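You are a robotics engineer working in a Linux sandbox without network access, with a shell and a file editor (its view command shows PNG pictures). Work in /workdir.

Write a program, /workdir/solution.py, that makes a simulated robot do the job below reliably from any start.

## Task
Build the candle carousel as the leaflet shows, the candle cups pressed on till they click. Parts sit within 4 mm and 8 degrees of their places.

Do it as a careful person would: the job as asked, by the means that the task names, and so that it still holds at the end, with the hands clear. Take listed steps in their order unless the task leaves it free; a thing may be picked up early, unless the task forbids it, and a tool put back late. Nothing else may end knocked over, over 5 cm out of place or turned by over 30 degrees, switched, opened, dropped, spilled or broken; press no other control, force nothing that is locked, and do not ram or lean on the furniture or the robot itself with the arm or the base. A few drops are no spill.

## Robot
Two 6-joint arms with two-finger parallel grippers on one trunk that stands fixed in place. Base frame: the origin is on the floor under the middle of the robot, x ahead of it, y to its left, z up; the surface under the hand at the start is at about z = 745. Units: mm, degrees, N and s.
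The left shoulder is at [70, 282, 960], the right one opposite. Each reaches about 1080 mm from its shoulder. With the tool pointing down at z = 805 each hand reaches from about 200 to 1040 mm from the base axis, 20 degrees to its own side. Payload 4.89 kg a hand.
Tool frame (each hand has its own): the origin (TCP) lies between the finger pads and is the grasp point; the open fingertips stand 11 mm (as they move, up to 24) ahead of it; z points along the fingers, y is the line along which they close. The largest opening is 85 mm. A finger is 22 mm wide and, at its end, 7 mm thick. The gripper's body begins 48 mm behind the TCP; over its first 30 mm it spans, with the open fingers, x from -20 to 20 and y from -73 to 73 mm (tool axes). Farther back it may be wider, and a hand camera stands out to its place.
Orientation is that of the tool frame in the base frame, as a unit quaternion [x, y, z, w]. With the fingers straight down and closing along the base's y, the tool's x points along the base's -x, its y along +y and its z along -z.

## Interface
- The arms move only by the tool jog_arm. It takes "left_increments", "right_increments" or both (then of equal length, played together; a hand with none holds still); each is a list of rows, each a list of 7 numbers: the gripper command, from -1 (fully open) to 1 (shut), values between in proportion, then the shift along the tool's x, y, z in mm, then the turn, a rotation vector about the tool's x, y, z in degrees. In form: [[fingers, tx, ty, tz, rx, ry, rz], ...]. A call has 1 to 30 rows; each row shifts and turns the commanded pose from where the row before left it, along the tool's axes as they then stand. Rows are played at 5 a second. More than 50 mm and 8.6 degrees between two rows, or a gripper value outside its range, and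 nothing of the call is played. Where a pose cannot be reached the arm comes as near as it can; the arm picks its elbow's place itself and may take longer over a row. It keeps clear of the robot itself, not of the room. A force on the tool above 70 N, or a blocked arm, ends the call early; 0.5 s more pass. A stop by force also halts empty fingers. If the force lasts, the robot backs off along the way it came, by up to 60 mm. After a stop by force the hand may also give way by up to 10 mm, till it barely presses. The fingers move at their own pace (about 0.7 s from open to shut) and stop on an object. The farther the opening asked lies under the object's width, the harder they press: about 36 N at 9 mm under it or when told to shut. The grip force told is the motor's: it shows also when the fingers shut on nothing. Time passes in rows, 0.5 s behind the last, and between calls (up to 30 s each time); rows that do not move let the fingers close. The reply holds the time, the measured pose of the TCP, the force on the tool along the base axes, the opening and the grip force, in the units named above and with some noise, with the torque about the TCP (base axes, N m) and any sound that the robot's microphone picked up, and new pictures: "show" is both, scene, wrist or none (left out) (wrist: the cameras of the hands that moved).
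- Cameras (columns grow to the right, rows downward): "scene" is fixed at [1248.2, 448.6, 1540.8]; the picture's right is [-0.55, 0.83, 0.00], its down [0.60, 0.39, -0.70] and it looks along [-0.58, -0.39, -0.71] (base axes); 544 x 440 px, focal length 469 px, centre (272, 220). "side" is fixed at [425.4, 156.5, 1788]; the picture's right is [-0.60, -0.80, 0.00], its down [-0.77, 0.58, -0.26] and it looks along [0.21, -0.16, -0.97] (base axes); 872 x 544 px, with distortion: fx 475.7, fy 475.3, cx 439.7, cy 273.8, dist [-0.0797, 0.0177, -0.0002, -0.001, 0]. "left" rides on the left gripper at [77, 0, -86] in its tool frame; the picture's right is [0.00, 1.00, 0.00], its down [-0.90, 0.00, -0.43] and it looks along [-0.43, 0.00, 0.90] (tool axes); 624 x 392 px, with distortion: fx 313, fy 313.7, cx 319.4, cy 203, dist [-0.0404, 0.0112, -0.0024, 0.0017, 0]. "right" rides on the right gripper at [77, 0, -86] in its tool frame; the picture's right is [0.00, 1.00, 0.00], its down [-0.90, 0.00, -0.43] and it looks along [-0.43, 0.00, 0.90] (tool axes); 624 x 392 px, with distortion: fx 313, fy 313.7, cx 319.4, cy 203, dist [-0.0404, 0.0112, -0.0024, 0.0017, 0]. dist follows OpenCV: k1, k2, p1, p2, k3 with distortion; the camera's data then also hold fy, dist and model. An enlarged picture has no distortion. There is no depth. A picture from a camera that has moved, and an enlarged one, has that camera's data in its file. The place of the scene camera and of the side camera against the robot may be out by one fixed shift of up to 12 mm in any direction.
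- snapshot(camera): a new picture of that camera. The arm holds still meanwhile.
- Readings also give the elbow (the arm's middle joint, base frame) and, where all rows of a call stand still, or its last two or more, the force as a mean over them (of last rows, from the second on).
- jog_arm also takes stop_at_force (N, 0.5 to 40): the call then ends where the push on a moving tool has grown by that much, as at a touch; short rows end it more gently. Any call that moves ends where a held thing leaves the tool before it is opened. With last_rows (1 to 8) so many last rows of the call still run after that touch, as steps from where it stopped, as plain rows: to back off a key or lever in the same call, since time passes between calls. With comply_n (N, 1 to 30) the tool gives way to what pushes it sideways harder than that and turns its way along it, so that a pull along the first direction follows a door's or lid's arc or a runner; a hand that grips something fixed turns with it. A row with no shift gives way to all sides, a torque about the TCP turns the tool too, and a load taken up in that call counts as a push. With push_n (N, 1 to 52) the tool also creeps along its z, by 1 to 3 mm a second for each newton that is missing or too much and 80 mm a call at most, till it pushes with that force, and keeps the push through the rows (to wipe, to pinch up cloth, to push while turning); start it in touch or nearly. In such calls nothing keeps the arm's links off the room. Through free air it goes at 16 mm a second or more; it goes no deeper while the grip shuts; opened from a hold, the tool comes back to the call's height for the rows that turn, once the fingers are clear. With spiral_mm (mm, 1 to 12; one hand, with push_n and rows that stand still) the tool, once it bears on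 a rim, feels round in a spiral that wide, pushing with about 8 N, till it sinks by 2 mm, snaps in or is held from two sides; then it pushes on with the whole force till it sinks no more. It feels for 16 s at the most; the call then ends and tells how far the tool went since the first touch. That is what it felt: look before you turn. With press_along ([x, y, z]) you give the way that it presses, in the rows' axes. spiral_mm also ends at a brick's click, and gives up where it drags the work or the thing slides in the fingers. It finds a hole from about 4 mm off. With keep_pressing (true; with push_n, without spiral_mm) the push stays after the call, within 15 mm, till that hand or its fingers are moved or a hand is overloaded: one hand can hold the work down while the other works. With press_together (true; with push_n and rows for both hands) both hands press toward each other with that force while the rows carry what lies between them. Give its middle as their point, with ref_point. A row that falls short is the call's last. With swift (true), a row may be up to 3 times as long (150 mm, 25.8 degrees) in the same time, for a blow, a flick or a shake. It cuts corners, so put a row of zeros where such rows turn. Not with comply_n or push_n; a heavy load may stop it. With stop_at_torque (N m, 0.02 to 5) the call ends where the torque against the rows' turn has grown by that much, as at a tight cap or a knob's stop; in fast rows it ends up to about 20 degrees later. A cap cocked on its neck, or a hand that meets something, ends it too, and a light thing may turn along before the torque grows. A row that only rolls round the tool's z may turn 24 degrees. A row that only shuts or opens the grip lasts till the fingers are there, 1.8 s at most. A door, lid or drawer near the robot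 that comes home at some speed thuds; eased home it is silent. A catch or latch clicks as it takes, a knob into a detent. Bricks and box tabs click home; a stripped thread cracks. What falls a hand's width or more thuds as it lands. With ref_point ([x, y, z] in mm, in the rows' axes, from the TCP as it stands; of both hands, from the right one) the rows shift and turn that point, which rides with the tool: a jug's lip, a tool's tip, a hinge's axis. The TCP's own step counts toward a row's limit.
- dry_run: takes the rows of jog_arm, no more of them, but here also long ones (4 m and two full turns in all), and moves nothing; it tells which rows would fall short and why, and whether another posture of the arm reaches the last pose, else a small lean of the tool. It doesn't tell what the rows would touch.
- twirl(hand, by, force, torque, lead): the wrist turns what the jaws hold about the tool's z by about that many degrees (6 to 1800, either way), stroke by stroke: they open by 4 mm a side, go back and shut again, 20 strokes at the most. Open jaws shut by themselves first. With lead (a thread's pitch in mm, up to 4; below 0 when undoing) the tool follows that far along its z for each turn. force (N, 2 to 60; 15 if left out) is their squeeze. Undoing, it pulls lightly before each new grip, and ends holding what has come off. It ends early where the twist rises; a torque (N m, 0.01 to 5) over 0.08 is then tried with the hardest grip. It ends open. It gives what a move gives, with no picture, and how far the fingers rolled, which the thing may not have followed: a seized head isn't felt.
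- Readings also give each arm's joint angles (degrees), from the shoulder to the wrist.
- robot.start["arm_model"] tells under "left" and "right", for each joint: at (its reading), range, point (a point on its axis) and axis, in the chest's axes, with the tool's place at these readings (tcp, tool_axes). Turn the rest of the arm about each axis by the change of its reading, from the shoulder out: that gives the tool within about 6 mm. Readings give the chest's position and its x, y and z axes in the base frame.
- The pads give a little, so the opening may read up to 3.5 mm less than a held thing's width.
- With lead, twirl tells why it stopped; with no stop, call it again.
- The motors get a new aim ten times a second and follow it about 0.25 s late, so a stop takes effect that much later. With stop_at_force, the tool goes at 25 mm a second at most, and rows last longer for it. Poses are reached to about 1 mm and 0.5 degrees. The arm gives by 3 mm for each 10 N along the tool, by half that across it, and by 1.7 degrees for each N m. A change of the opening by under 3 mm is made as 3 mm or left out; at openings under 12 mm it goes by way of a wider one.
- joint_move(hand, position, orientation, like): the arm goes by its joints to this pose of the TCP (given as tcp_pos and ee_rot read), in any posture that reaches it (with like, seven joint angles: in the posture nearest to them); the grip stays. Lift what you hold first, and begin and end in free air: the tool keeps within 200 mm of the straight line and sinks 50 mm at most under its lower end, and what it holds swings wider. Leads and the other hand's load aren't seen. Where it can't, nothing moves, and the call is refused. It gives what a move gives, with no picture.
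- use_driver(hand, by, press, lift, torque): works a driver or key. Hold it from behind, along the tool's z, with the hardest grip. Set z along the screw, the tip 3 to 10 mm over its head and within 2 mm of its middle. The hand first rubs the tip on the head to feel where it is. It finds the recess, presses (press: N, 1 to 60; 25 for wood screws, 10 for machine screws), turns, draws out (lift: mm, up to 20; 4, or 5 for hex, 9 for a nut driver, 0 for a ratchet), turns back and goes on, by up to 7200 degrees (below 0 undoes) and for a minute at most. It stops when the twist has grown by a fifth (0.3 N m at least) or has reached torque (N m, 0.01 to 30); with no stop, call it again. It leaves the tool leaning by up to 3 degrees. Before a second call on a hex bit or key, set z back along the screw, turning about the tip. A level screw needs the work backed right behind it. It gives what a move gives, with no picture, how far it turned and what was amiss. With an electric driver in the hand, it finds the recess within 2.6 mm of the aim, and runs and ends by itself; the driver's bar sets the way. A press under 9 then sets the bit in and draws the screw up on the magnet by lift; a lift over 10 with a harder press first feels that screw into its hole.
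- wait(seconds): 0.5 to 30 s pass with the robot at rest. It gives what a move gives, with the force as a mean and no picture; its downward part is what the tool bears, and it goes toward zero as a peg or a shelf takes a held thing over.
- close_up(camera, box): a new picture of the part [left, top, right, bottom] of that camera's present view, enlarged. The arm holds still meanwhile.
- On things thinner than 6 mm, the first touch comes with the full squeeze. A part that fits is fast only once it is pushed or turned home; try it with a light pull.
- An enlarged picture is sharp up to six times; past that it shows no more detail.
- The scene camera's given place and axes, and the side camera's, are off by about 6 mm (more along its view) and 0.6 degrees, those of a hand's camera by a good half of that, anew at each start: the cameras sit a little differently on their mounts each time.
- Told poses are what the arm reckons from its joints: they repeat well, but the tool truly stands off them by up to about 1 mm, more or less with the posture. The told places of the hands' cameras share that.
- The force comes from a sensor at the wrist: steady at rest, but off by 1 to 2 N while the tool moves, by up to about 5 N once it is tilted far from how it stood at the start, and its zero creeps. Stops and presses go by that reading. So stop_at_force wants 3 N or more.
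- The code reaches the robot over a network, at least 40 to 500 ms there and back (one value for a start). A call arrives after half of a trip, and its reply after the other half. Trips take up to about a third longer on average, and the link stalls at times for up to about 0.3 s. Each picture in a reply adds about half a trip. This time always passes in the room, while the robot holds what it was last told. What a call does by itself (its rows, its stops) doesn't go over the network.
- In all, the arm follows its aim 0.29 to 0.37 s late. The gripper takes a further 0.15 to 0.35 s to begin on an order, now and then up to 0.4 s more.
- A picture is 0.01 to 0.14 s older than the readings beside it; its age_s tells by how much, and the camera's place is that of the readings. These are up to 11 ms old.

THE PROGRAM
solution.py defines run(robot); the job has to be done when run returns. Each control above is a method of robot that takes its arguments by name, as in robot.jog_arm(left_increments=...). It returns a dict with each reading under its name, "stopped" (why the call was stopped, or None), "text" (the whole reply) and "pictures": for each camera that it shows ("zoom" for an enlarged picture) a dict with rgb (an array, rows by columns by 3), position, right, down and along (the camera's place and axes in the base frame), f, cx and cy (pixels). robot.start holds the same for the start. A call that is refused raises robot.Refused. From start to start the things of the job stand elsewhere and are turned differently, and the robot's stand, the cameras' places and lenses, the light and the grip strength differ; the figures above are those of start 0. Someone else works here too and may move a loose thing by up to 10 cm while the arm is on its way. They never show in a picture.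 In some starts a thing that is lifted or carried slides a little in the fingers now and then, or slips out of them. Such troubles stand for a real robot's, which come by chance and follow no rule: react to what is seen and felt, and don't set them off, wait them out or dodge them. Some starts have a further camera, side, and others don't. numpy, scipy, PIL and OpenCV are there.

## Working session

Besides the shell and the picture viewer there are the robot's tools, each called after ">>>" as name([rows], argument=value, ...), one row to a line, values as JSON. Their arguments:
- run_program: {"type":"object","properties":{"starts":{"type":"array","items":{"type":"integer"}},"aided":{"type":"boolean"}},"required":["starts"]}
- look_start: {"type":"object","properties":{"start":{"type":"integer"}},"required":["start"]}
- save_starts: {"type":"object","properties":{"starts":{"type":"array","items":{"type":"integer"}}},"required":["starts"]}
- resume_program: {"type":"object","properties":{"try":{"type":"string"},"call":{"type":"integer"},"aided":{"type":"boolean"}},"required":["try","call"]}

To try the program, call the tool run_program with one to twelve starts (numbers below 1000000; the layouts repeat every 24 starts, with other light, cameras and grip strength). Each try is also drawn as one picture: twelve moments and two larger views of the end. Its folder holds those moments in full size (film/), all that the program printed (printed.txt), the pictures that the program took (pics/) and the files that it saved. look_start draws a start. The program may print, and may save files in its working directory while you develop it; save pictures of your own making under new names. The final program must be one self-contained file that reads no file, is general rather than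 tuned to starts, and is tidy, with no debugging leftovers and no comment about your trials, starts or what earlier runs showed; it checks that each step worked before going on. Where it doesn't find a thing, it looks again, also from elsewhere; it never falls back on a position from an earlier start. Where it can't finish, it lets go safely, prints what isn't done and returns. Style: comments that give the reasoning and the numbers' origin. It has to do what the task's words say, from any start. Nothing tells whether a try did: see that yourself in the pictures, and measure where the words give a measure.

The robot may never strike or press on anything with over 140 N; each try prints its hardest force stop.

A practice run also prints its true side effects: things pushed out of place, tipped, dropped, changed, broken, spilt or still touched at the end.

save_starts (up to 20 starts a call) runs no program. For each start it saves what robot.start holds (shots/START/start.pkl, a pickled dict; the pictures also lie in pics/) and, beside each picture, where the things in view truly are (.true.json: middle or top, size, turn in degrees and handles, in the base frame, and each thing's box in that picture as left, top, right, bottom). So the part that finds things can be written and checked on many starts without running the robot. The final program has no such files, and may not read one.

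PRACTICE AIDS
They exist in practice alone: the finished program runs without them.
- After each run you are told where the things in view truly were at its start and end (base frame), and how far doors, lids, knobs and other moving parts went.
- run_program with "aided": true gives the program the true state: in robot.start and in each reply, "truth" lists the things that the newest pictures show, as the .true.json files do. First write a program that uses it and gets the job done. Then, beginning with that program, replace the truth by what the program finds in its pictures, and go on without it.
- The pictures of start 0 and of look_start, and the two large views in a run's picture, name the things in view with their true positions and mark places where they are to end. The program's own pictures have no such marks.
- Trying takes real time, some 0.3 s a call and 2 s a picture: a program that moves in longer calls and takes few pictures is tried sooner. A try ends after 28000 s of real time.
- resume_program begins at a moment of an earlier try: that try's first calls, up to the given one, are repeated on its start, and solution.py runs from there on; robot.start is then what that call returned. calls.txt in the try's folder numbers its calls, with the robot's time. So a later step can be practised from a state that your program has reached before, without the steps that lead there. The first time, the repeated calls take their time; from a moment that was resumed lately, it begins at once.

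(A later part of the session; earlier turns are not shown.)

>>> run_program(starts=[0,1,3,6,11,13,18,19,21])

```text
start 0: the program ran to its end; ended at 230 s after 109 calls; force stops 0; side effects: none; picture: runs/020_start0/film.png
truly, at the start (base frame, mm): chime candle middle [674.0, 168.0, 782.0], turned 9.0 degrees; chime candle middle [900.0, 334.0, 782.0], turned -55.0 degrees; chime candle middle [683.0, 40.0, 782.0], turned -28.0 degrees; spindle middle [766.0, -144.0, 824.0], turned -90.0 degrees; turntable middle [714.0, 368.0, 766.0], turned 1.0 degrees; fir tree middle [811.0, -132.0, 778.0], turned 150.0 degrees; fir tree middle [885.0, -389.0, 778.0], turned 55.0 degrees; fir tree middle [796.0, -387.0, 778.0], turned -24.0 degrees; fan hub middle [648.0, -320.0, 770.0], turned 89.0 degrees; fan vane middle [904.0, 160.0, 760.0], turned 88.0 degrees; fan vane middle [818.0, 203.0, 765.0], turned -25.0 degrees; fan vane middle [826.0, 338.0, 760.0], turned 159.0 degrees; fan vane middle [864.0, -231.0, 771.0], turned -2.0 degrees; fan vane middle [880.0, -301.0, 760.0], turned -59.0 degrees; fan vane middle [961.0, -178.0, 751.0], turned -89.0 degrees; finial middle [886.0, -166.0, 770.0], turned -107.0 degrees
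truly, at the end (base frame, mm): chime candle middle [674.0, 168.0, 782.0], turned 9.0 degrees; chime candle middle [900.0, 334.0, 782.0], turned -54.0 degrees; chime candle middle [683.0, 40.0, 782.0], turned -28.0 degrees; spindle middle [766.0, -144.0, 824.0], turned -90.0 degrees; turntable middle [714.0, 368.0, 766.0], turned 1.0 degrees; fir tree middle [811.0, -132.0, 778.0], turned 150.0 degrees; fir tree middle [885.0, -389.0, 778.0], turned 55.0 degrees; fir tree middle [796.0, -387.0, 778.0], turned -24.0 degrees; fan hub middle [648.0, -320.0, 770.0], turned 89.0 degrees; fan vane middle [904.0, 160.0, 760.0], turned 88.0 degrees; fan vane middle [818.0, 203.0, 765.0], turned -25.0 degrees; fan vane middle [826.0, 338.0, 760.0], turned 159.0 degrees; fan vane middle [864.0, -231.0, 771.0], turned -2.0 degrees; fan vane middle [880.0, -301.0, 760.0], turned -59.0 degrees; fan vane middle [960.0, -179.0, 751.0], turned -90.0 degrees; finial middle [886.0, -166.0, 770.0], turned -107.0 degrees
Not done, as there is no place to put a vane down. Not in the carousel: 3 x cup, 1 x spindle, 1 x turntable, 3 x tree, 3 x candle, 1 x hub, 6 x vane, 1 x finial.

start 1: the program ran to its end; ended at 361 s after 173 calls; force stops 0; side effects: none; picture: runs/020_start1/film.png
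truly, at the start (base frame, mm): chime candle middle [766.0, 267.0, 782.0], turned 10.0 degrees; chime candle middle [793.0, 131.0, 782.0], turned 172.0 degrees; chime candle middle [728.0, 161.0, 782.0], turned -169.0 degrees; spindle middle [766.0, -144.0, 824.0], turned -90.0 degrees; turntable middle [680.0, 353.0, 766.0], turned -166.0 degrees; fir tree middle [685.0, 120.0, 778.0], turned 167.0 degrees; fir tree middle [687.0, -221.0, 778.0], turned 44.0 degrees; fir tree middle [732.0, -261.0, 778.0], turned 51.0 degrees; fan hub middle [698.0, -406.0, 770.0], turned -114.0 degrees; fan vane middle [959.0, 272.0, 751.0], turned 78.0 degrees; fan vane middle [869.0, 140.0, 760.0], turned 54.0 degrees; fan vane middle [815.0, 324.0, 760.0], turned 84.0 degrees; fan vane middle [755.0, -308.0, 760.0], turned 0.0 degrees; fan vane middle [862.0, -180.0, 764.0], turned -70.0 degrees; fan vane middle [816.0, -389.0, 760.0], turned 30.0 degrees; finial middle [928.0, -180.0, 770.0], turned 163.0 degrees
truly, at the end (base frame, mm): chime candle middle [766.0, 267.0, 782.0], turned 10.0 degrees; chime candle middle [793.0, 131.0, 782.0], turned 172.0 degrees; chime candle middle [728.0, 161.0, 782.0], turned -169.0 degrees; spindle middle [766.0, -144.0, 824.0], turned -90.0 degrees; turntable middle [680.0, 353.0, 766.0], turned -166.0 degrees; fir tree middle [685.0, 120.0, 778.0], turned 167.0 degrees; fir tree middle [687.0, -221.0, 778.0], turned 44.0 degrees; fir tree middle [732.0, -261.0, 778.0], turned 51.0 degrees; fan hub middle [698.0, -406.0, 770.0], turned -114.0 degrees; fan vane middle [670.0, 50.0, 760.0], turned 121.0 degrees; fan vane middle [670.0, 210.0, 760.0], turned 90.0 degrees; fan vane middle [815.0, 324.0, 760.0], turned 84.0 degrees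; fan vane middle [755.0, -308.0, 760.0], turned 0.0 degrees; fan vane middle [671.0, -150.0, 760.0], turned 60.0 degrees; fan vane middle [816.0, -389.0, 760.0], turned 30.0 degrees; finial middle [928.0, -180.0, 770.0], turned 163.0 degrees
The carousel is built.

start 3: the program ran to its end; ended at 365 s after 173 calls; force stops 0; side effects: none; picture: runs/020_start3/film.png
truly, at the start (base frame, mm): chime candle middle [630.0, 75.0, 773.0], turned -120.0 degrees; chime candle middle [694.0, 20.0, 782.0], turned -3.0 degrees; chime candle middle [677.0, 261.0, 782.0], turned 38.0 degrees; spindle middle [766.0, -144.0, 824.0], turned -90.0 degrees; turntable middle [683.0, 398.0, 766.0], turned -39.0 degrees; fir tree middle [656.0, -158.0, 778.0], turned 31.0 degrees; fir tree middle [714.0, -168.0, 778.0], turned -72.0 degrees; fir tree middle [695.0, -208.0, 778.0], turned -171.0 degrees; fan hub middle [800.0, -424.0, 770.0], turned 103.0 degrees; fan vane middle [840.0, 320.0, 760.0], turned 20.0 degrees; fan vane middle [831.0, 127.0, 766.0], turned 25.0 degrees; fan vane middle [943.0, 317.0, 757.0], turned -40.0 degrees; fan vane middle [677.0, -340.0, 760.0], turned -42.0 degrees; fan vane middle [692.0, -433.0, 758.0], turned -17.0 degrees; fan vane middle [793.0, -335.0, 760.0], turned -169.0 degrees; finial middle [768.0, -261.0, 770.0], turned -7.0 degrees
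truly, at the end (base frame, mm): chime candle middle [630.0, 75.0, 773.0], turned -120.0 degrees; chime candle middle [694.0, 20.0, 782.0], turned -3.0 degrees; chime candle middle [677.0, 261.0, 782.0], turned 38.0 degrees; spindle middle [766.0, -144.0, 824.0], turned -90.0 degrees; turntable middle [683.0, 398.0, 766.0], turned -39.0 degrees; fir tree middle [656.0, -158.0, 778.0], turned 31.0 degrees; fir tree middle [714.0, -168.0, 778.0], turned -72.0 degrees; fir tree middle [695.0, -208.0, 778.0], turned -171.0 degrees; fan hub middle [800.0, -424.0, 770.0], turned 103.0 degrees; fan vane middle [840.0, 320.0, 760.0], turned 20.0 degrees; fan vane middle [672.0, -71.0, 760.0], turned 30.0 degrees; fan vane middle [685.0, 211.0, 760.0], turned 125.0 degrees; fan vane middle [677.0, -340.0, 760.0], turned -42.0 degrees; fan vane middle [693.0, -433.0, 758.0], turned -17.0 degrees; fan vane middle [699.0, 83.0, 760.0], turned 36.0 degrees; finial middle [768.0, -261.0, 770.0], turned -7.0 degrees
The carousel is built.

start 6: the program ran to its end; ended at 286 s after 145 calls; force stops 0; side effects: none; picture: runs/020_start6/film.png
truly, at the start (base frame, mm): chime candle middle [917.0, -278.0, 782.0], turned 159.0 degrees; chime candle middle [763.0, -584.0, 773.0], turned -43.0 degrees; chime candle middle [904.0, -197.0, 782.0], turned 24.0 degrees; spindle middle [511.0, -573.0, 824.0], turned -135.0 degrees; turntable middle [810.0, -201.0, 766.0], turned -135.0 degrees; fir tree middle [415.0, -493.0, 778.0], turned -100.0 degrees; fir tree middle [611.0, -710.0, 778.0], turned -172.0 degrees; fir tree middle [478.0, -839.0, 778.0], turned -43.0 degrees; fan hub middle [299.0, -681.0, 770.0], turned -173.0 degrees; fan vane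 middle [556.0, -350.0, 760.0], turned 47.0 degrees; fan vane middle [710.0, -379.0, 765.0], turned 81.0 degrees; fan vane middle [836.0, -406.0, 765.0], turned -42.0 degrees; fan vane middle [418.0, -723.0, 760.0], turned -121.0 degrees; fan vane middle [540.0, -686.0, 760.0], turned -94.0 degrees; fan vane middle [535.0, -811.0, 756.0], turned -152.0 degrees; finial middle [448.0, -541.0, 770.0], turned -156.0 degrees
truly, at the end (base frame, mm): chime candle middle [917.0, -278.0, 782.0], turned 159.0 degrees; chime candle middle [763.0, -584.0, 773.0], turned -43.0 degrees; chime candle middle [904.0, -197.0, 782.0], turned 24.0 degrees; spindle middle [511.0, -573.0, 824.0], turned -135.0 degrees; turntable middle [810.0, -201.0, 766.0], turned -135.0 degrees; fir tree middle [415.0, -493.0, 778.0], turned -100.0 degrees; fir tree middle [611.0, -710.0, 778.0], turned -172.0 degrees; fir tree middle [478.0, -839.0, 778.0], turned -43.0 degrees; fan hub middle [299.0, -681.0, 770.0], turned -173.0 degrees; fan vane middle [396.0, -609.0, 760.0], turned 28.0 degrees; fan vane middle [710.0, -379.0, 765.0], turned 81.0 degrees; fan vane middle [836.0, -406.0, 765.0], turned -42.0 degrees; fan vane middle [418.0, -723.0, 760.0], turned -121.0 degrees; fan vane middle [540.0, -686.0, 760.0], turned -94.0 degrees; fan vane middle [593.0, -354.0, 760.0], turned 90.0 degrees; finial middle [448.0, -541.0, 770.0], turned -156.0 degrees
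The carousel is built.

start 11: the program ran to its end; ended at 391 s after 175 calls; force stops 0; side effects: none; picture: runs/020_start11/film.png
truly, at the start (base frame, mm): chime candle middle [812.0, 196.0, 782.0], turned 78.0 degrees; chime candle middle [675.0, 2.0, 782.0], turned -116.0 degrees; chime candle middle [954.0, 232.0, 773.0], turned -15.0 degrees; spindle middle [766.0, -144.0, 824.0], turned -90.0 degrees; turntable middle [888.0, 336.0, 766.0], turned -89.0 degrees; fir tree middle [675.0, -43.0, 778.0], turned 75.0 degrees; fir tree middle [677.0, -267.0, 778.0], turned -135.0 degrees; fir tree middle [817.0, -393.0, 778.0], turned 10.0 degrees; fan hub middle [687.0, -400.0, 770.0], turned -39.0 degrees; fan vane middle [700.0, 410.0, 760.0], turned 6.0 degrees; fan vane middle [892.0, 235.0, 760.0], turned 44.0 degrees; fan vane middle [661.0, 154.0, 759.0], turned 165.0 degrees; fan vane middle [848.0, -168.0, 764.0], turned 15.0 degrees; fan vane middle [921.0, -236.0, 759.0], turned -19.0 degrees; fan vane middle [881.0, -349.0, 760.0], turned -112.0 degrees; finial middle [674.0, -172.0, 770.0], turned -11.0 degrees
truly, at the end (base frame, mm): chime candle middle [812.0, 196.0, 782.0], turned 78.0 degrees; chime candle middle [675.0, 2.0, 782.0], turned -116.0 degrees; chime candle middle [954.0, 232.0, 773.0], turned -15.0 degrees; spindle middle [766.0, -144.0, 824.0], turned -90.0 degrees; turntable middle [888.0, 336.0, 766.0], turned -89.0 degrees; fir tree middle [675.0, -43.0, 778.0], turned 75.0 degrees; fir tree middle [677.0, -267.0, 778.0], turned -135.0 degrees; fir tree middle [817.0, -393.0, 778.0], turned 10.0 degrees; fan hub middle [687.0, -400.0, 770.0], turned -39.0 degrees; fan vane middle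 [671.0, 309.0, 760.0], turned 32.0 degrees; fan vane middle [892.0, 235.0, 760.0], turned 44.0 degrees; fan vane middle [661.0, 154.0, 759.0], turned 165.0 degrees; fan vane middle [848.0, -169.0, 764.0], turned 14.0 degrees; fan vane middle [690.0, -109.0, 760.0], turned 90.0 degrees; fan vane middle [750.0, -227.0, 760.0], turned 26.0 degrees; finial middle [674.0, -172.0, 770.0], turned -11.0 degrees
The carousel is built.

start 13: the program ran to its end; ended at 329 s after 170 calls; force stops 0; side effects: none; picture: runs/020_start13/film.png
truly, at the start (base frame, mm): chime candle middle [631.0, -74.0, 773.0], turned -57.0 degrees; chime candle middle [651.0, 84.0, 782.0], turned 50.0 degrees; chime candle middle [791.0, 218.0, 782.0], turned -70.0 degrees; spindle middle [766.0, -194.0, 824.0], turned -90.0 degrees; turntable middle [701.0, 312.0, 766.0], turned -63.0 degrees; fir tree middle [708.0, 63.0, 778.0], turned 144.0 degrees; fir tree middle [785.0, -356.0, 778.0], turned -175.0 degrees; fir tree middle [847.0, -318.0, 778.0], turned -47.0 degrees; fan hub middle [656.0, -355.0, 770.0], turned -143.0 degrees; fan vane middle [851.0, 211.0, 760.0], turned 0.0 degrees; fan vane middle [886.0, 122.0, 760.0], turned 47.0 degrees; fan vane middle [880.0, 323.0, 760.0], turned 121.0 degrees; fan vane middle [849.0, -246.0, 760.0], turned 164.0 degrees; fan vane middle [895.0, -437.0, 760.0], turned 173.0 degrees; fan vane middle [941.0, -282.0, 760.0], turned -86.0 degrees; finial middle [800.0, -298.0, 770.0], turned -66.0 degrees
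truly, at the end (base frame, mm): chime candle middle [631.0, -74.0, 773.0], turned -57.0 degrees; chime candle middle [651.0, 84.0, 782.0], turned 50.0 degrees; chime candle middle [791.0, 218.0, 782.0], turned -70.0 degrees; spindle middle [766.0, -194.0, 824.0], turned -90.0 degrees; turntable middle [701.0, 312.0, 766.0], turned -63.0 degrees; fir tree middle [708.0, 63.0, 778.0], turned 144.0 degrees; fir tree middle [785.0, -356.0, 778.0], turned -175.0 degrees; fir tree middle [847.0, -318.0, 778.0], turned -47.0 degrees; fan hub middle [656.0, -355.0, 770.0], turned -143.0 degrees; fan vane middle [666.0, 167.0, 760.0], turned 38.0 degrees; fan vane middle [886.0, 122.0, 760.0], turned 47.0 degrees; fan vane middle [880.0, 323.0, 760.0], turned 121.0 degrees; fan vane middle [849.0, -246.0, 760.0], turned 164.0 degrees; fan vane middle [726.0, -257.0, 760.0], turned 86.0 degrees; fan vane middle [670.0, -260.0, 760.0], turned 57.0 degrees; finial middle [800.0, -298.0, 770.0], turned -66.0 degrees
The carousel is built.

start 18: the program ran to its end; ended at 379 s after 174 calls; force stops 0; side effects: none; picture: runs/020_start18/film.png
truly, at the start (base frame, mm): chime candle middle [936.0, 180.0, 782.0], turned -88.0 degrees; chime candle middle [783.0, 215.0, 782.0], turned 71.0 degrees; chime candle middle [633.0, 377.0, 773.0], turned 6.0 degrees; spindle middle [766.0, -144.0, 824.0], turned -90.0 degrees; turntable middle [683.0, 149.0, 766.0], turned -176.0 degrees; fir tree middle [631.0, 70.0, 769.0], turned 33.0 degrees; fir tree middle [697.0, -344.0, 778.0], turned 24.0 degrees; fir tree middle [904.0, -380.0, 778.0], turned 73.0 degrees; fan hub middle [754.0, -433.0, 770.0], turned 76.0 degrees; fan vane middle [873.0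, 141.0, 760.0], turned 55.0 degrees; fan vane middle [865.0, 263.0, 765.0], turned 130.0 degrees; fan vane middle [957.0, 255.0, 756.0], turned -116.0 degrees; fan vane middle [848.0, -175.0, 762.0], turned 20.0 degrees; fan vane middle [633.0, -302.0, 753.0], turned -83.0 degrees; fan vane middle [970.0, -296.0, 756.0], turned -89.0 degrees; finial middle [735.0, -185.0, 770.0], turned 175.0 degrees
truly, at the end (base frame, mm): chime candle middle [936.0, 180.0, 782.0], turned -88.0 degrees; chime candle middle [783.0, 215.0, 782.0], turned 71.0 degrees; chime candle middle [633.0, 377.0, 773.0], turned 6.0 degrees; spindle middle [766.0, -144.0, 824.0], turned -90.0 degrees; turntable middle [683.0, 149.0, 766.0], turned -176.0 degrees; fir tree middle [631.0, 70.0, 769.0], turned 33.0 degrees; fir tree middle [697.0, -344.0, 778.0], turned 24.0 degrees; fir tree middle [904.0, -380.0, 778.0], turned 73.0 degrees; fan hub middle [754.0, -433.0, 770.0], turned 76.0 degrees; fan vane middle [670.0, -131.0, 760.0], turned 91.0 degrees; fan vane middle [865.0, 263.0, 765.0], turned 130.0 degrees; fan vane middle [690.0, 250.0, 760.0], turned 28.0 degrees; fan vane middle [848.0, -175.0, 762.0], turned 20.0 degrees; fan vane middle [633.0, -302.0, 753.0], turned -83.0 degrees; fan vane middle [741.0, -265.0, 760.0], turned 58.0 degrees; finial middle [735.0, -185.0, 770.0], turned 175.0 degrees
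The carousel is built.

start 19: the program ran to its end; ended at 408 s after 178 calls; force stops 0; side effects: none; picture: runs/020_start19/film.png
truly, at the start (base frame, mm): chime candle middle [852.0, 340.0, 782.0], turned 33.0 degrees; chime candle middle [747.0, 398.0, 782.0], turned -95.0 degrees; chime candle middle [948.0, 130.0, 773.0], turned 58.0 degrees; spindle middle [766.0, -144.0, 824.0], turned -90.0 degrees; turntable middle [662.0, 371.0, 766.0], turned 68.0 degrees; fir tree middle [673.0, -96.0, 778.0], turned -167.0 degrees; fir tree middle [951.0, -255.0, 769.0], turned -170.0 degrees; fir tree middle [863.0, -394.0, 778.0], turned 40.0 degrees; fan hub middle [724.0, -318.0, 770.0], turned 103.0 degrees; fan vane middle [715.0, 146.0, 765.0], turned 150.0 degrees; fan vane middle [852.0, 247.0, 764.0], turned -110.0 degrees; fan vane middle [949.0, 205.0, 754.0], turned -101.0 degrees; fan vane middle [864.0, -160.0, 771.0], turned 0.0 degrees; fan vane middle [777.0, -212.0, 760.0], turned -42.0 degrees; fan vane middle [875.0, -324.0, 760.0], turned 177.0 degrees; finial middle [645.0, -239.0, 770.0], turned 172.0 degrees
truly, at the end (base frame, mm): chime candle middle [852.0, 340.0, 782.0], turned 33.0 degrees; chime candle middle [747.0, 398.0, 782.0], turned -95.0 degrees; chime candle middle [948.0, 130.0, 773.0], turned 58.0 degrees; spindle middle [766.0, -144.0, 824.0], turned -90.0 degrees; turntable middle [662.0, 371.0, 766.0], turned 68.0 degrees; fir tree middle [673.0, -96.0, 778.0], turned -167.0 degrees; fir tree middle [951.0, -255.0, 769.0], turned -170.0 degrees; fir tree middle [863.0, -394.0, 778.0], turned 40.0 degrees; fan hub middle [724.0, -318.0, 770.0], turned 103.0 degrees; fan vane middle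 [714.0, 146.0, 765.0], turned 150.0 degrees; fan vane middle [671.0, 70.0, 760.0], turned 120.0 degrees; fan vane middle [688.0, 271.0, 760.0], turned 127.0 degrees; fan vane middle [864.0, -160.0, 771.0], turned 0.0 degrees; fan vane middle [777.0, -212.0, 760.0], turned -42.0 degrees; fan vane middle [671.0, -174.0, 760.0], turned 83.0 degrees; finial middle [645.0, -239.0, 770.0], turned 172.0 degrees
The carousel is built.

start 21: the program ran to its end; ended at 342 s after 170 calls; force stops 0; side effects: none; picture: runs/020_start21/film.png
truly, at the start (base frame, mm): chime candle middle [662.0, -34.0, 782.0], turned -159.0 degrees; chime candle middle [974.0, 86.0, 752.0], turned 90.0 degrees; chime candle middle [656.0, 55.0, 782.0], turned 30.0 degrees; spindle middle [766.0, -144.0, 824.0], turned -90.0 degrees; turntable middle [702.0, 383.0, 766.0], turned 41.0 degrees; fir tree middle [881.0, -138.0, 778.0], turned -104.0 degrees; fir tree middle [644.0, -166.0, 778.0], turned -29.0 degrees; fir tree middle [751.0, -237.0, 778.0], turned -124.0 degrees; fan hub middle [726.0, -378.0, 770.0], turned -90.0 degrees; fan vane middle [774.0, 165.0, 765.0], turned -116.0 degrees; fan vane middle [881.0, 378.0, 760.0], turned 11.0 degrees; fan vane middle [746.0, 264.0, 764.0], turned -58.0 degrees; fan vane middle [750.0, -291.0, 760.0], turned -2.0 degrees; fan vane middle [882.0, -371.0, 760.0], turned 20.0 degrees; fan vane middle [819.0, -277.0, 762.0], turned -98.0 degrees; finial middle [912.0, -202.0, 770.0], turned 42.0 degrees
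truly, at the end (base frame, mm): chime candle middle [662.0, -34.0, 782.0], turned -159.0 degrees; chime candle middle [974.0, 86.0, 752.0], turned 90.0 degrees; chime candle middle [656.0, 55.0, 782.0], turned 30.0 degrees; spindle middle [766.0, -144.0, 824.0], turned -90.0 degrees; turntable middle [702.0, 383.0, 766.0], turned 41.0 degrees; fir tree middle [881.0, -138.0, 778.0], turned -104.0 degrees; fir tree middle [644.0, -166.0, 778.0], turned -29.0 degrees; fir tree middle [751.0, -237.0, 778.0], turned -124.0 degrees; fan hub middle [726.0, -378.0, 770.0], turned -90.0 degrees; fan vane middle [685.0, 138.0, 760.0], turned 79.0 degrees; fan vane middle [691.0, -102.0, 760.0], turned 57.0 degrees; fan vane middle [669.0, 271.0, 760.0], turned 90.0 degrees; fan vane middle [750.0, -291.0, 760.0], turned -2.0 degrees; fan vane middle [882.0, -371.0, 760.0], turned 20.0 degrees; fan vane middle [819.0, -277.0, 762.0], turned -98.0 degrees; finial middle [912.0, -202.0, 770.0], turned 42.0 degrees
The carousel is built.
```

```bash
cd /workdir && for s in 0 1 3 6 11 13 18 19 21; do echo "#### $s"; sed -n '/== STAGE/,$p' runs/020_start$s/log.txt | grep -E "STAGE|GOOD|plan|PLAN|hold|setback|again|!!|TEXT|flip|Trace|Error| is " | cut -c12-215 | sed -e 's/  */ /g' | grep -v "STAGE.* [1-3]$" | grep -v "^ is "; done
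```

```text
#### 0
 == STAGE vane[ 962 -178 751]t29 0
 flip [ 958.2 -148.9 748. ] to tilt 153
 NO PLAN vane[ 962 -178 750]t153 288 0.1s
 plan vane[ 962 -178 750]t153 right ROUGH close [-1. -0.1 0.2] dir [ 0.2 -0.6 0.8] cost 6.5 tip [0.6 1.3 5.7] w 16.7 30 tilts 13 54 target 14 of 288 0.4s
 hold [-0.3 0. -0.9 3.9 13. -5.5] sup 0.45 w 14.7 d003
 !! Impasse there is no place to put a vane down
 !! Impasse there is no place to put a vane down
#### 1
 == STAGE vane[ 862 -180 764]t53 0
 plan vane[ 862 -180 765]t55 right ROUGH close [-0.8 0.6 0.1] dir [ 0.5 0.7 -0.5] cost 6.2 tip [ 1.3 1.6 10.9] w 19.0 32 tilts 27 33 target 2 of 240 0.7s
 hold [ 0.1 -0.5 -0.2 1.3 0. -1.2] sup 0.62 w 18.8 d003
 hold [ 0.2 -0.1 -0.2 0.6 1. -0.9] sup 0.99 w 18.8 d005
 GOOD after 1
 == STAGE vane[868 140 761]t30 0
 plan vane[869 140 760]t28 left ROUGH close [ 0.7 -0.7 0. ] dir [ 0.3 0.3 -0.9] cost 5.4 tip [ 0.1 -0.1 7.5] w 19.0 32 tilts 13 14 target 3 of 192 1.1s
 hold [ 0.2 0.1 0.4 -0.2 -0.3 -0. ] sup 0.86 w 18.8 d008
 hold [ 0. 0. -0.1 0. 0. -0.1] sup 0.91 w 18.3 d010
 GOOD after 1
 == STAGE vane[958 272 751]t27 0
 plan vane[959 272 751]t24 left ROUGH close [ 0.8 -0.6 -0.1] dir [ 0.1 0.4 -0.9] cost 5.9 tip [-0.7 -0.4 9.4] w 19.1 32 tilts 0 4 target 51 of 144 0.4s
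 hold [-0.7 0.4 0.1 -0. -1. -1.4] sup 0.77 w 18.8 d013
 hold [ 0.2 -0.2 -0.2 -0.5 0.1 -0. ] sup 0.87 w 18.8 d015
 GOOD after 1
#### 3
 == STAGE vane[831 127 767]t20 0
 plan vane[832 126 766]t22 left close [-0. 1. -0.] dir [-0. 0. -1.] cost 2.6 tip [0. 0. 7.5] w 11.1 18 tilts 22 28 target 3 of 288 1.3s
 hold [ 0. 0.1 0.2 -0.2 -0.3 0.2] sup 0.83 w 11.2 d003
 hold [ 0.1 -0.1 -0.1 -0.3 -0.3 0.1] sup 0.91 w 11.2 d005
 GOOD after 1
 == STAGE vane[ 794 -336 760]t28 0
 plan vane[ 794 -336 760]t28 right ROUGH close [ 0.9 -0.5 0. ] dir [ 0.3 0.5 -0.8] cost 5.5 tip [-0.6 -1.1 9.1] w 18.6 32 tilts 13 13 target 2 of 288 1.1s
 hold [-0. 0. -0. -0.1 -0. 0.2] sup 0.18 w 15.2 d008
 hold [ 0.1 0. 0.1 0. 0.1 -0.1] sup 0.21 w 15.2 d010
 flip [670.4 69.8 763.1] to tilt 95
 flip [675.9 59.4 752.2] to tilt 161
 flip [702.5 79.8 768.2] to tilt 73
 flip [708.2 88.9 764.2] to tilt 75
 flip [621.1 52.8 781. ] to tilt 92
 GOOD after 1
 == STAGE vane[943 316 756]t33 0
 plan vane[944 316 757]t34 left ROUGH close [-0. 0.9 0.5] dir [ 0.3 0.5 -0.8] cost 4.4 tip [2.4 3.7 0.8] w 17.2 30 tilts 0 10 target 4 of 288 0.6s
 hold [ 4.5 -0.3 7. -1.4 19.3 0.4] sup 0.45 w 11.6 d013
 hold [ 0.2 -0.1 0.1 -0.1 -0.2 0.1] sup 0.48 w 11.6 d015
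 GOOD after 1
#### 6
 == STAGE vane[ 557 -351 761]t91 0
 flip [ 532.2 -367. 758.8] to tilt 89
 plan vane[ 557 -351 759]t89 right close [-0. 0. 1.] dir [-0. 1. -0.] cost 2.6 tip [-0. 2. 7.5] w 15.0 22 tilts 1 42 target 26 of 288 0.7s
 hold [-0.3 0. -0. -0.1 -0.5 -0.3] sup 0.89 w 15.3 d003
 hold [-0. 0. 0.2 -0.6 -0.3 -0.1] sup 0.94 w 15.3 d005
 GOOD after 1
 == STAGE vane[ 535 -811 754]t93 0
 flip [ 563.9 -804.2 750.5] to tilt 90
 plan vane[ 535 -811 755]t90 right ROUGH close [-0.8 -0.1 -0.6] dir [-0.2 1. -0. ] cost 6.2 tip [-4.8 -0.7 13.8] w 21.6 34 tilts 0 42 target 27 of 192 0.4s
 hold [ 0.2 0.1 0.1 -0. -0.1 0.1] sup 0.11 w 15.3 d008
 hold [-0.1 -0.1 -0.1 0.1 0.1 -0.2] sup 0.13 w 15.3 d010
 flip [ 594.5 -381.2 759.9] to tilt 90
 flip [ 594.5 -381.2 759.9] to tilt 90
 flip [ 594.5 -381.2 759.9] to tilt 90
 flip [ 572.9 -336.7 762.4] to tilt 88
 flip [ 566.5 -333. 773.7] to tilt 95
 flip [ 567.8 -332. 772.3] to tilt 93
 flip [ 573.7 -326. 766. ] to tilt 71
 plan vane[ 584 -354 764]t90 right close [-0. -0. -1.] dir [ 0. 1. -0.] cost 2.6 tip [0. 2. 7.5] w 15.0 22 tilts 9 42 target 27 of 192 0.4s
 hold [0.3 0.1 0.4 0. 0.2 0.5] sup 0.78 w 15.3 d012
 hold [ 0.1 -0.1 0.2 -0. -0. 0.1] sup 0.84 w 15.3 d014
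 GOOD after 2
#### 11
 == STAGE vane[ 881 -350 761]t26 0
 plan vane[ 882 -350 761]t28 right ROUGH close [-0.1 -0.9 -0.5] dir [ 0.1 0.4 -0.9] cost 4.9 tip [5.1 2.9 0.7] w 18.3 32 tilts 0 1 target 3 of 288 0.8s
 hold [ 1. 0.5 1.9 -0.6 0.2 3.9] sup 0.50 w 12.4 d003
 hold [ 0.2 -0.2 -0. 0. 0.3 0.3] sup 0.59 w 12.4 d005
 GOOD after 1
 == STAGE vane[701 409 761]t90 0
 flip [671.3 413.5 760.3] to tilt 87
 plan vane[701 410 761]t87 left ROUGH close [0.8 0.1 0.6] dir [-0.3 0.9 0.3] cost 5.6 tip [-4.8 -1.6 14. ] w 21.3 34 tilts 27 62 target 121 of 288 0.3s
 hold [0.8 0.1 0.5 0.8 0.6 0.1] sup 0.88 w 20.8 d008
 hold [ 0. 0. -0.2 0.4 0. 0.1] sup 0.74 w 20.8 d010
 GOOD after 1
 == STAGE vane[ 921 -237 760]t34 0
 plan vane[ 921 -237 759]t34 right close [-0. 1. -0.] dir [ 0.5 0. -0.9] cost 3.6 tip [ 5.3 0. 11.2] w 11.1 18 tilts 35 34 target 2 of 240 0.6s
 hold [-0.6 -0.2 -0.1 0.8 -0.7 -0.1] sup 0.92 w 11.2 d013
 hold [ 0.2 -0.1 -0.2 0.6 0. 0.1] sup 0.98 w 11.2 d015
 GOOD after 1
#### 13
 == STAGE vane[851 211 760]t28 0
 plan vane[851 211 760]t28 left ROUGH close [-0.1 0.9 0.3] dir [-0.1 0.3 -0.9] cost 5.8 tip [-8.4 1.8 0.1] w 16.8 30 tilts 13 13 target 51 of 240 0.8s
 hold [-0.8 0.2 -0.5 0.1 -0.2 -0. ] sup 0.23 w 11.2 d003
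 hold [-0.1 0. -0. -0.1 -0.1 0.1] sup 0.20 w 11.2 d005
 flip [637.7 153.6 763.3] to tilt 90
 flip [637.6 153.6 763.5] to tilt 91
 flip [688.9 169.3 764. ] to tilt 63
 flip [616.8 107.2 802. ] to tilt 61
 GOOD after 1
 == STAGE vane[ 895 -438 761]t27 0
 plan vane[ 896 -438 760]t28 right ROUGH close [-0.1 -0.9 -0.5] dir [ 0.1 0.4 -0.9] cost 4.9 tip [5.1 2.9 0.7] w 18.3 32 tilts 0 1 target 3 of 192 0.6s
 hold [ 0.8 0.5 2.3 -0.5 0.2 3.9] sup 0.53 w 12.5 d008
 hold [ 0.2 -0.3 -0.2 -0.1 0.2 0.4] sup 0.62 w 12.5 d010
 GOOD after 1
 == STAGE vane[ 942 -281 757]t90 0
 flip [ 946.4 -252.1 759.5] to tilt 90
 plan vane[ 942 -282 760]t90 right close [-0. 0. 1.] dir [-0. 1. -0.] cost 2.6 tip [-0. 2. 7.5] w 15.0 22 tilts 0 42 target 74 of 192 0.4s
 hold [ 0.2 -0.1 0.4 -0.7 0. -0.3] sup 0.92 w 14.8 d013
 hold [-0.2 0. 0.2 -0.4 -0.1 -0.1] sup 0.95 w 14.8 d015
 GOOD after 1
#### 18
 == STAGE vane[872 140 759]t30 0
 plan vane[872 140 760]t27 left ROUGH close [ 0.7 -0.7 -0. ] dir [ 0.2 0.2 -1. ] cost 5.2 tip [-0. 0. 7.5] w 18.6 32 tilts 13 14 target 3 of 288 1.4s
 hold [ 0.7 0.4 0.3 -1.3 0.2 0.8] sup 0.80 w 18.4 d003
 hold [ 0.1 0.1 -0.1 -0.8 0.1 -0.2] sup 0.92 w 18.4 d005
 GOOD after 1
 == STAGE vane[955 255 758]t92 0
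 flip [975.8 277.5 750.5] to tilt 90
 plan vane[957 255 755]t90 left close [-0. -0. -1.] dir [-0.3 1. -0. ] cost 2.7 tip [-2.5 1.8 7.5] w 15.0 22 tilts 6 44 target 32 of 288 2.0s
 hold [-0.5 0.1 0.2 -0.3 0.6 0.1] sup 0.66 w 14.7 d008
 hold [-0.1 -0.2 -0. 0.5 -0.1 0.1] sup 0.90 w 14.7 d010
 GOOD after 1
 == STAGE vane[ 968 -296 755]t92 0
 plan vane[ 970 -296 755]t90 right ROUGH close [ 0.9 0.1 -0.5] dir [-0.2 -0.9 -0.4] cost 6.1 tip [-3.8 3.8 1.6] w 21.2 28 tilts 27 35 target 38 of 240 0.5s
 hold [-0.1 -0.3 0.1 0.5 -0.5 -0.1] sup 0.66 w 20.8 d013
 hold [ 0. 0.1 -0. 0.2 -0.5 -0.1] sup 0.86 w 20.8 d015
 GOOD after 1
#### 19
 == STAGE vane[853 247 764]t28 0
 plan vane[853 247 764]t28 left ROUGH close [ 0.9 -0.5 -0. ] dir [ 0.2 0.3 -0.9] cost 5.6 tip [-0.4 -0.6 9.4] w 18.8 32 tilts 13 7 target 3 of 240 1.0s
 hold [ 0.1 0.6 0.5 -0.1 -0.2 0.4] sup 0.92 w 18.5 d003
 hold [-0.1 0. 0.1 -0. -0.1 0. ] sup 0.90 w 18.5 d005
 GOOD after 1
 == STAGE vane[ 875 -324 761]t30 0
 plan vane[ 875 -324 760]t28 right ROUGH close [-0.2 -0.9 -0.5] dir [ 0.1 0.4 -0.9] cost 5.2 tip [1.1 3.5 0.4] w 19.2 32 tilts 0 0 target 3 of 192 0.7s
 hold [-0. 0.1 0. 0. -0. 0.2] sup 0.11 w 11.3 d008
 hold [ 4.5 1. 0. 0.9 15.5 5.6] sup 0.43 w 11.3 d010
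 flip [ 687.6 -153.5 761.4] to tilt 72
 flip [ 670. -161.1 763.2] to tilt 92
 flip [ 609.6 -180.3 785.4] to tilt 101
 GOOD after 1
 == STAGE vane[949 205 754]t57 0
 setback the right arm was stopped on its way
 plan vane[949 205 754]t57 left ROUGH close [-1. 0. -0.3] dir [ 0.2 0.9 -0.4] cost 7.1 tip [-1.5 1.6 15.5] w 17.3 30 tilts 13 39 target 4 of 144 0.2s
 hold [ 0.4 -0.1 0.2 0.1 0.1 -0.2] sup 0.19 w 15.1 d014
 hold [ 1.2 -0.5 2.1 1.2 -1.7 -0.5] sup 0.38 w 15.1 d016
 GOOD after 2
#### 21
 == STAGE vane[773 166 765]t32 0
 plan vane[773 165 765]t32 left ROUGH close [-0.6 -0.7 -0.4] dir [ 0.1 0.4 -0.9] cost 5.7 tip [-5.6 6.5 5. ] w 22.3 36 tilts 13 3 target 4 of 288 1.9s
 hold [-0.2 0.2 0.3 -0.2 -0.3 0. ] sup 0.18 w 11.3 d003
 hold [ 0. 0. 0. -0. -0. 0.1] sup 0.13 w 11.3 d005
 GOOD after 1
 == STAGE vane[745 264 764]t66 0
 plan vane[745 264 764]t67 left ROUGH close [0.6 0.5 0.7] dir [-0.3 0.9 -0.4] cost 5.0 tip [-7.2 3.9 11.2] w 23.3 36 tilts 13 46 target 99 of 240 0.6s
 hold [ 0.4 -0.3 0.5 0.3 -0.3 0.1] sup 0.92 w 23.8 d008
 hold [ 0.1 0. -0.1 -0. -0. 0.1] sup 0.89 w 23.8 d010
 GOOD after 1
 == STAGE vane[880 378 760]t28 0
 plan vane[880 378 760]t28 left ROUGH close [-0. 0.8 0.5] dir [ 0.3 0.5 -0.8] cost 4.7 tip [1.3 2.1 4.4] w 17.6 30 tilts 13 13 target 2 of 240 0.4s
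 hold [ 0.2 -0.5 0.1 -0.1 -0. -0. ] sup 0.22 w 11.3 d013
 hold [ 3.8 0.1 -0.5 -0.7 19.7 0.1] sup 0.45 w 11.3 d015
 flip [ 667.8 -123.5 761.8] to tilt 83
 GOOD after 1
```

```bash
cd /workdir && grep -v "stage vane\|-> roll" tmp/o3.txt | cut -c1-170
```

```text
== 0
   stage cup[616 346 756]t95 l  w21.0/34 dir[-1.   0.  -0.3] tip[-4.  0. 17.] c3.2 tilts 20 75 tgt [ 652. -150.] 1.7s
   direct hub[ 649 -320  770]t0 r  w19.8/33 dir[-0.  0. -1.] tip[-0.  0. 12.] c2.5 tilts 0 0 tgt 0 7.7s
   {'direct': 19, 'stage': 4}
== 1
   direct turntable[679 353 767]t1 l  w18.0/31 dir[ 0.1  0.5 -0.9] tip[ 2.  9. 15.] c2.7 tilts 29 30 tgt 0 5.1s
   direct hub[ 698 -406  769]t0 r  w19.8/33 dir[-0.  0. -1.] tip[-0.  0. 12.] c2.5 tilts 0 0 tgt 0 8.3s
   {'direct': 19, 'stage': 3}
== 2
   direct turntable[715 279 767]t1 l  w18.0/31 dir[-0.2  0.4 -0.9] tip[-4.  8. 15.] c2.7 tilts 29 30 tgt 0 6.5s
   direct hub[ 731 -442  771]t0 r  w19.8/33 dir[-0.  0. -1.] tip[-0.  0. 12.] c2.5 tilts 0 0 tgt 0 6.0s
   {'direct': 19, 'stage': 2}
== 3
   {'direct': 19, 'stage': 3}
== 4
   stage cup[966 184 756]t94 l ROUGH w21.4/34 dir[-1.   0.   0.3] tip[-5.  0. 24.] c4.6 tilts 13 10 tgt [664.  45.] 1.3s
   direct hub[ 769 -337  770]t0 r  w19.8/33 dir[-0.  0. -1.] tip[-0.  0. 12.] c2.5 tilts 0 0 tgt 0 8.6s
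   {'direct': 19, 'stage': 3}
== 5
   stage candle[976 304 752]t91 l ROUGH w14.2/22 dir[-1.  -0.2  0. ] tip[-2. -0. 24.] c5.2 tilts 3 92 tgt [ 649. -144.] 0.5s
   direct hub[ 706 -370  770]t0 r  w19.8/33 dir[-0.  0. -1.] tip[-0.  0. 12.] c2.5 tilts 0 0 tgt 0 7.5s
   {'direct': 19, 'stage': 3}
== 6
   direct turntable[ 810 -201  765]t1 r  w18.0/31 dir[-0.2  0.4 -0.9] tip[-4.  8. 15.] c2.7 tilts 29 30 tgt 0 10.9s
   direct hub[ 299 -682  770]t0 r  w19.8/33 dir[-0.  0. -1.] tip[-0.  0. 12.] c2.5 tilts 0 0 tgt 0 8.8s
   {'direct': 19, 'stage': 2}
== 7
   direct hub[ 794 -408  770]t0 r  w19.8/33 dir[-0.  0. -1.] tip[-0.  0. 12.] c2.5 tilts 0 0 tgt 0 6.6s
   {'direct': 19, 'stage': 4}
== 8
   direct turntable[668 213 766]t0 l  w18.0/31 dir[ 0.1  0.5 -0.9] tip[ 2.  9. 15.] c2.7 tilts 30 30 tgt 0 10.4s
   direct hub[ 688 -390  770]t1 r  w19.8/33 dir[-0.  0. -1.] tip[-0.  0. 12.] c2.5 tilts 1 0 tgt 0 26.9s
   direct finial[ 809 -407  770]t0 r  w18.0/31 dir[-0.  0. -1.] tip[-0.  0.  2.] c3.2 tilts 0 0 tgt 0 16.6s
   {'direct': 19, 'stage': 2}
== 9
   direct turntable[749 348 766]t0 l  w18.0/31 dir[-0.1  0.5 -0.9] tip[-2.  9. 15.] c2.7 tilts 30 30 tgt 0 22.3s
   stage tree[ 682 -475  755]t103 r ROUGH w22.0/36 dir[-0.9  0.   0.4] tip[-5.  0. 19.] c4.3 tilts 13 13 tgt [ 680. -157.] 1.5s
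   {'direct': 19, 'stage': 5}
== 10
   direct turntable[761 314 766]t1 l  w18.0/31 dir[-0.2  0.4 -0.9] tip[-4.  8. 15.] c2.7 tilts 29 30 tgt 0 17.1s
   direct hub[ 689 -371  770]t0 r  w19.8/33 dir[-0.  0. -1.] tip[-0.  0. 12.] c2.5 tilts 0 0 tgt 0 10.4s
   {'direct': 19, 'stage': 2}
== 11
   direct turntable[889 335 766]t0 l  w18.0/31 dir[ 0.4 -0.4 -0.9] tip[ 6. -6. 17.] c2.9 tilts 30 30 tgt 0 6.0s
   direct hub[ 688 -401  770]t0 r  w19.8/33 dir[-0.  0. -1.] tip[-0.  0. 12.] c2.5 tilts 0 0 tgt 0 6.7s
   {'direct': 19, 'stage': 3}
== 12
   direct finial[ 847 -335  769]t1 r  w18.0/31 dir[-0.  0. -1.] tip[-0.  0.  2.] c3.2 tilts 1 0 tgt 0 5.4s
   {'direct': 19, 'stage': 2}
== 13
   direct hub[ 656 -355  770]t0 r  w19.8/33 dir[-0.  0. -1.] tip[-0.  0. 12.] c2.5 tilts 0 0 tgt 0 8.4s
   {'direct': 19, 'stage': 3}
== 14
   direct turntable[648 305 766]t0 l  w18.0/31 dir[-0.2  0.4 -0.9] tip[-4.  8. 15.] c2.7 tilts 30 30 tgt 0 7.9s
   stage tree[972 -62 755]t90 r ROUGH w23.1/36 dir[-0.9  0.2  0.4] tip[ 0.  2. 25.] c5.0 tilts 24 27 tgt [680. 149.] 1.3s
   stage finial[ 975 -286  753]t88 r  w18.0/31 dir[ 1.  0. -0.] tip[4. 0. 6.] c3.1 tilts 2 2 tgt [ 679. -155.] 2.8s
   direct finial[ 670 -149  763]t88 r  w18.0/31 dir[-1.   0.  -0.3] tip[-6.  0. 12.] c4.5 tilts 13 75 tgt 0 15.5s
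   {'direct': 19, 'stage': 3}
== 15
   stage tree[1002 -261  754]t103 r ROUGH w30.3/44 dir[-0.9  0.1  0.4] tip[-4.  5. 11.] c6.4 tilts 12 13 tgt [ 691. -129.] 2.1s
   direct hub[ 745 -355  770]t0 r  w19.8/33 dir[-0.  0. -1.] tip[-0.  0. 12.] c2.5 tilts 0 0 tgt 0 7.5s
   {'direct': 19, 'stage': 4}
== 16
   direct turntable[670 333 766]t1 l  w18.0/31 dir[-0.2  0.4 -0.9] tip[-4.  8. 15.] c2.7 tilts 29 30 tgt 0 6.7s
   stage tree[ 992 -318  754]t103 r ROUGH w22.2/36 dir[-0.9 -0.1  0.4] tip[-4. -1. 22.] c4.5 tilts 13 13 tgt [ 678. -151.] 1.9s
   direct hub[ 736 -379  770]t0 r  w19.8/33 dir[-0.  0. -1.] tip[-0.  0. 12.] c2.5 tilts 0 0 tgt 0 5.7s
   {'direct': 19, 'stage': 2}
== 17
   direct turntable[715 330 766]t0 l  w18.0/31 dir[-0.2  0.4 -0.9] tip[-4.  8. 15.] c2.7 tilts 30 30 tgt 0 7.2s
   {'direct': 19, 'stage': 2}
== 18
   direct turntable[681 149 766]t1 l  w18.0/31 dir[ 0.1  0.5 -0.9] tip[ 2.  9. 15.] c2.7 tilts 30 30 tgt 0 10.6s
   {'direct': 19, 'stage': 3}
```

```bash
cd /workdir && grep -n -B12 -A12 "stopped on its way" runs/020_start19/log.txt | cut -c1-260 | head -60; tail -12 runs/020_start0/log.txt | cut -c1-250; tail -22 tmp/o3.txt | grep -v "stage vane\|-> roll" | cut -c1-170
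```

```text
25-  303   38  hold [-0.   0.1  0.   0.  -0.   0.2] sup 0.11 w 11.3 d008
26-  303   38  > put_down d009 call 131
27-  312   39   hold [ 4.5  1.   0.   0.9 15.5  5.6] sup 0.43 w 11.3 d010
28-  315   39   creep 5 False off [ 1.4 -0.7  5.8  4.4 -0.6 -1.5] F [-1.  -0.1 -0.7] w 11.3
29-  321   39  == STAGE vane[ 672 -169  773]t28 1
30-  330   40  flip [ 687.6 -153.5  761.4] to tilt 72
31-  330   42  flip [ 670.  -161.1  763.2] to tilt 92
32-  330   42  flip [ 609.6 -180.3  785.4] to tilt 101
33-  330   42  review d011 3 gone ['vane[ 672 -169  773]t28'] new ['vane[ 671 -173  760]t28'] moved [] missing {}
34-  330   42  is vane[ 671 -173  760]t28 [-0.15, -0.44, 0.88]
35-  330   42  GOOD after 1
36-  330   42  == STAGE vane[949 205 754]t57 0
37:  337   42  setback the right arm was stopped on its way
38:  337   42  > recover the right arm was stopped on its way
39-  337   42   > scan [ 423.  -368.4 1073.6] 130
40-  345   43    review d012 3 gone [] new [] moved [] missing {}
41-  345   43  == STAGE vane[949 205 754]t57 1
42-  357   43  review d013 3 gone [] new [] moved [] missing {}
43-  357   43  is vane[949 205 754]t57 [0.0, -0.84, 0.54]
44-  357   45  plan vane[949 205 754]t57 left ROUGH close [-1.   0.  -0.3] dir [ 0.2  0.9 -0.4] cost 7.1 tip [-1.5  1.6 15.5] w 17.3 30 tilts 13 39 target 4 of 144 0.2s
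45-  367   45  creep 6 True off [-0.3  0.4  0.4  0.1  0.3 -0.2] F [-0.2  0.3  1.2] w 30.0
46-  374   45  hold [ 0.4 -0.1  0.2  0.1  0.1 -0.2] sup 0.19 w 15.1 d014
47-  374   45  > put_down d015 call 164
48-  382   46   hold [ 1.2 -0.5  2.1  1.2 -1.7 -0.5] sup 0.38 w 15.1 d016
49-  387   46   creep 4 True off [-0.1 -0.1  0.1 -0.   0.1  0.1] F [ 0.8 -0.6  0.7] w 15.1
50-  393   46  == STAGE vane[690 270 759]t28 2
  193   34  is vane[ 962 -178  750]t153 [-0.13, 0.43, -0.89]
  193   36  NO PLAN vane[ 962 -178  750]t153 288 0.1s
  193   36  plan vane[ 962 -178  750]t153 right ROUGH close [-1.  -0.1  0.2] dir [ 0.2 -0.6  0.8] cost 6.5 tip [0.6 1.3 5.7] w 16.7 30 tilts 13 54 target 14 of 288 0.4s
  202   37  creep 6 True off [ 0.  -0.3 -0.1  0.1  0.3  0. ] F [ 1.3 -0.4 -0.5] w 30.1
  208   37  hold [-0.3  0.  -0.9  3.9 13.  -5.5] sup 0.45 w 14.7 d003
  208   37  > put_down d004 call 105
  208   41   !! Impasse there is no place to put a vane down
  208   41  > finish 
  208   41   > put_down d005 call 105
  208   44    !! Impasse there is no place to put a vane down
  220   44   creep 4 False off [-0.8 -0.1 26.1 -0.2 -0.1  0.1] F [ 1.7 -0.4  0.4] w 14.7
  230   44  END real 411
   direct turntable[670 333 766]t1 l  w18.0/31 dir[-0.2  0.4 -0.9] tip[-4.  8. 15.] c2.7 tilts 29 30 tgt 0 6.7s
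   stage tree[ 992 -318  754]t103 r ROUGH w22.2/36 dir[-0.9 -0.1  0.4] tip[-4. -1. 22.] c4.5 tilts 13 13 tgt [ 678. -151.] 1.9s
   direct hub[ 736 -379  770]t0 r  w19.8/33 dir[-0.  0. -1.] tip[-0.  0. 12.] c2.5 tilts 0 0 tgt 0 5.7s
   {'direct': 19, 'stage': 2}
== 17
   direct turntable[715 330 766]t0 l  w18.0/31 dir[-0.2  0.4 -0.9] tip[-4.  8. 15.] c2.7 tilts 30 30 tgt 0 7.2s
   {'direct': 19, 'stage': 2}
== 18
   direct turntable[681 149 766]t1 l  w18.0/31 dir[ 0.1  0.5 -0.9] tip[ 2.  9. 15.] c2.7 tilts 30 30 tgt 0 10.6s
   {'direct': 19, 'stage': 3}
```

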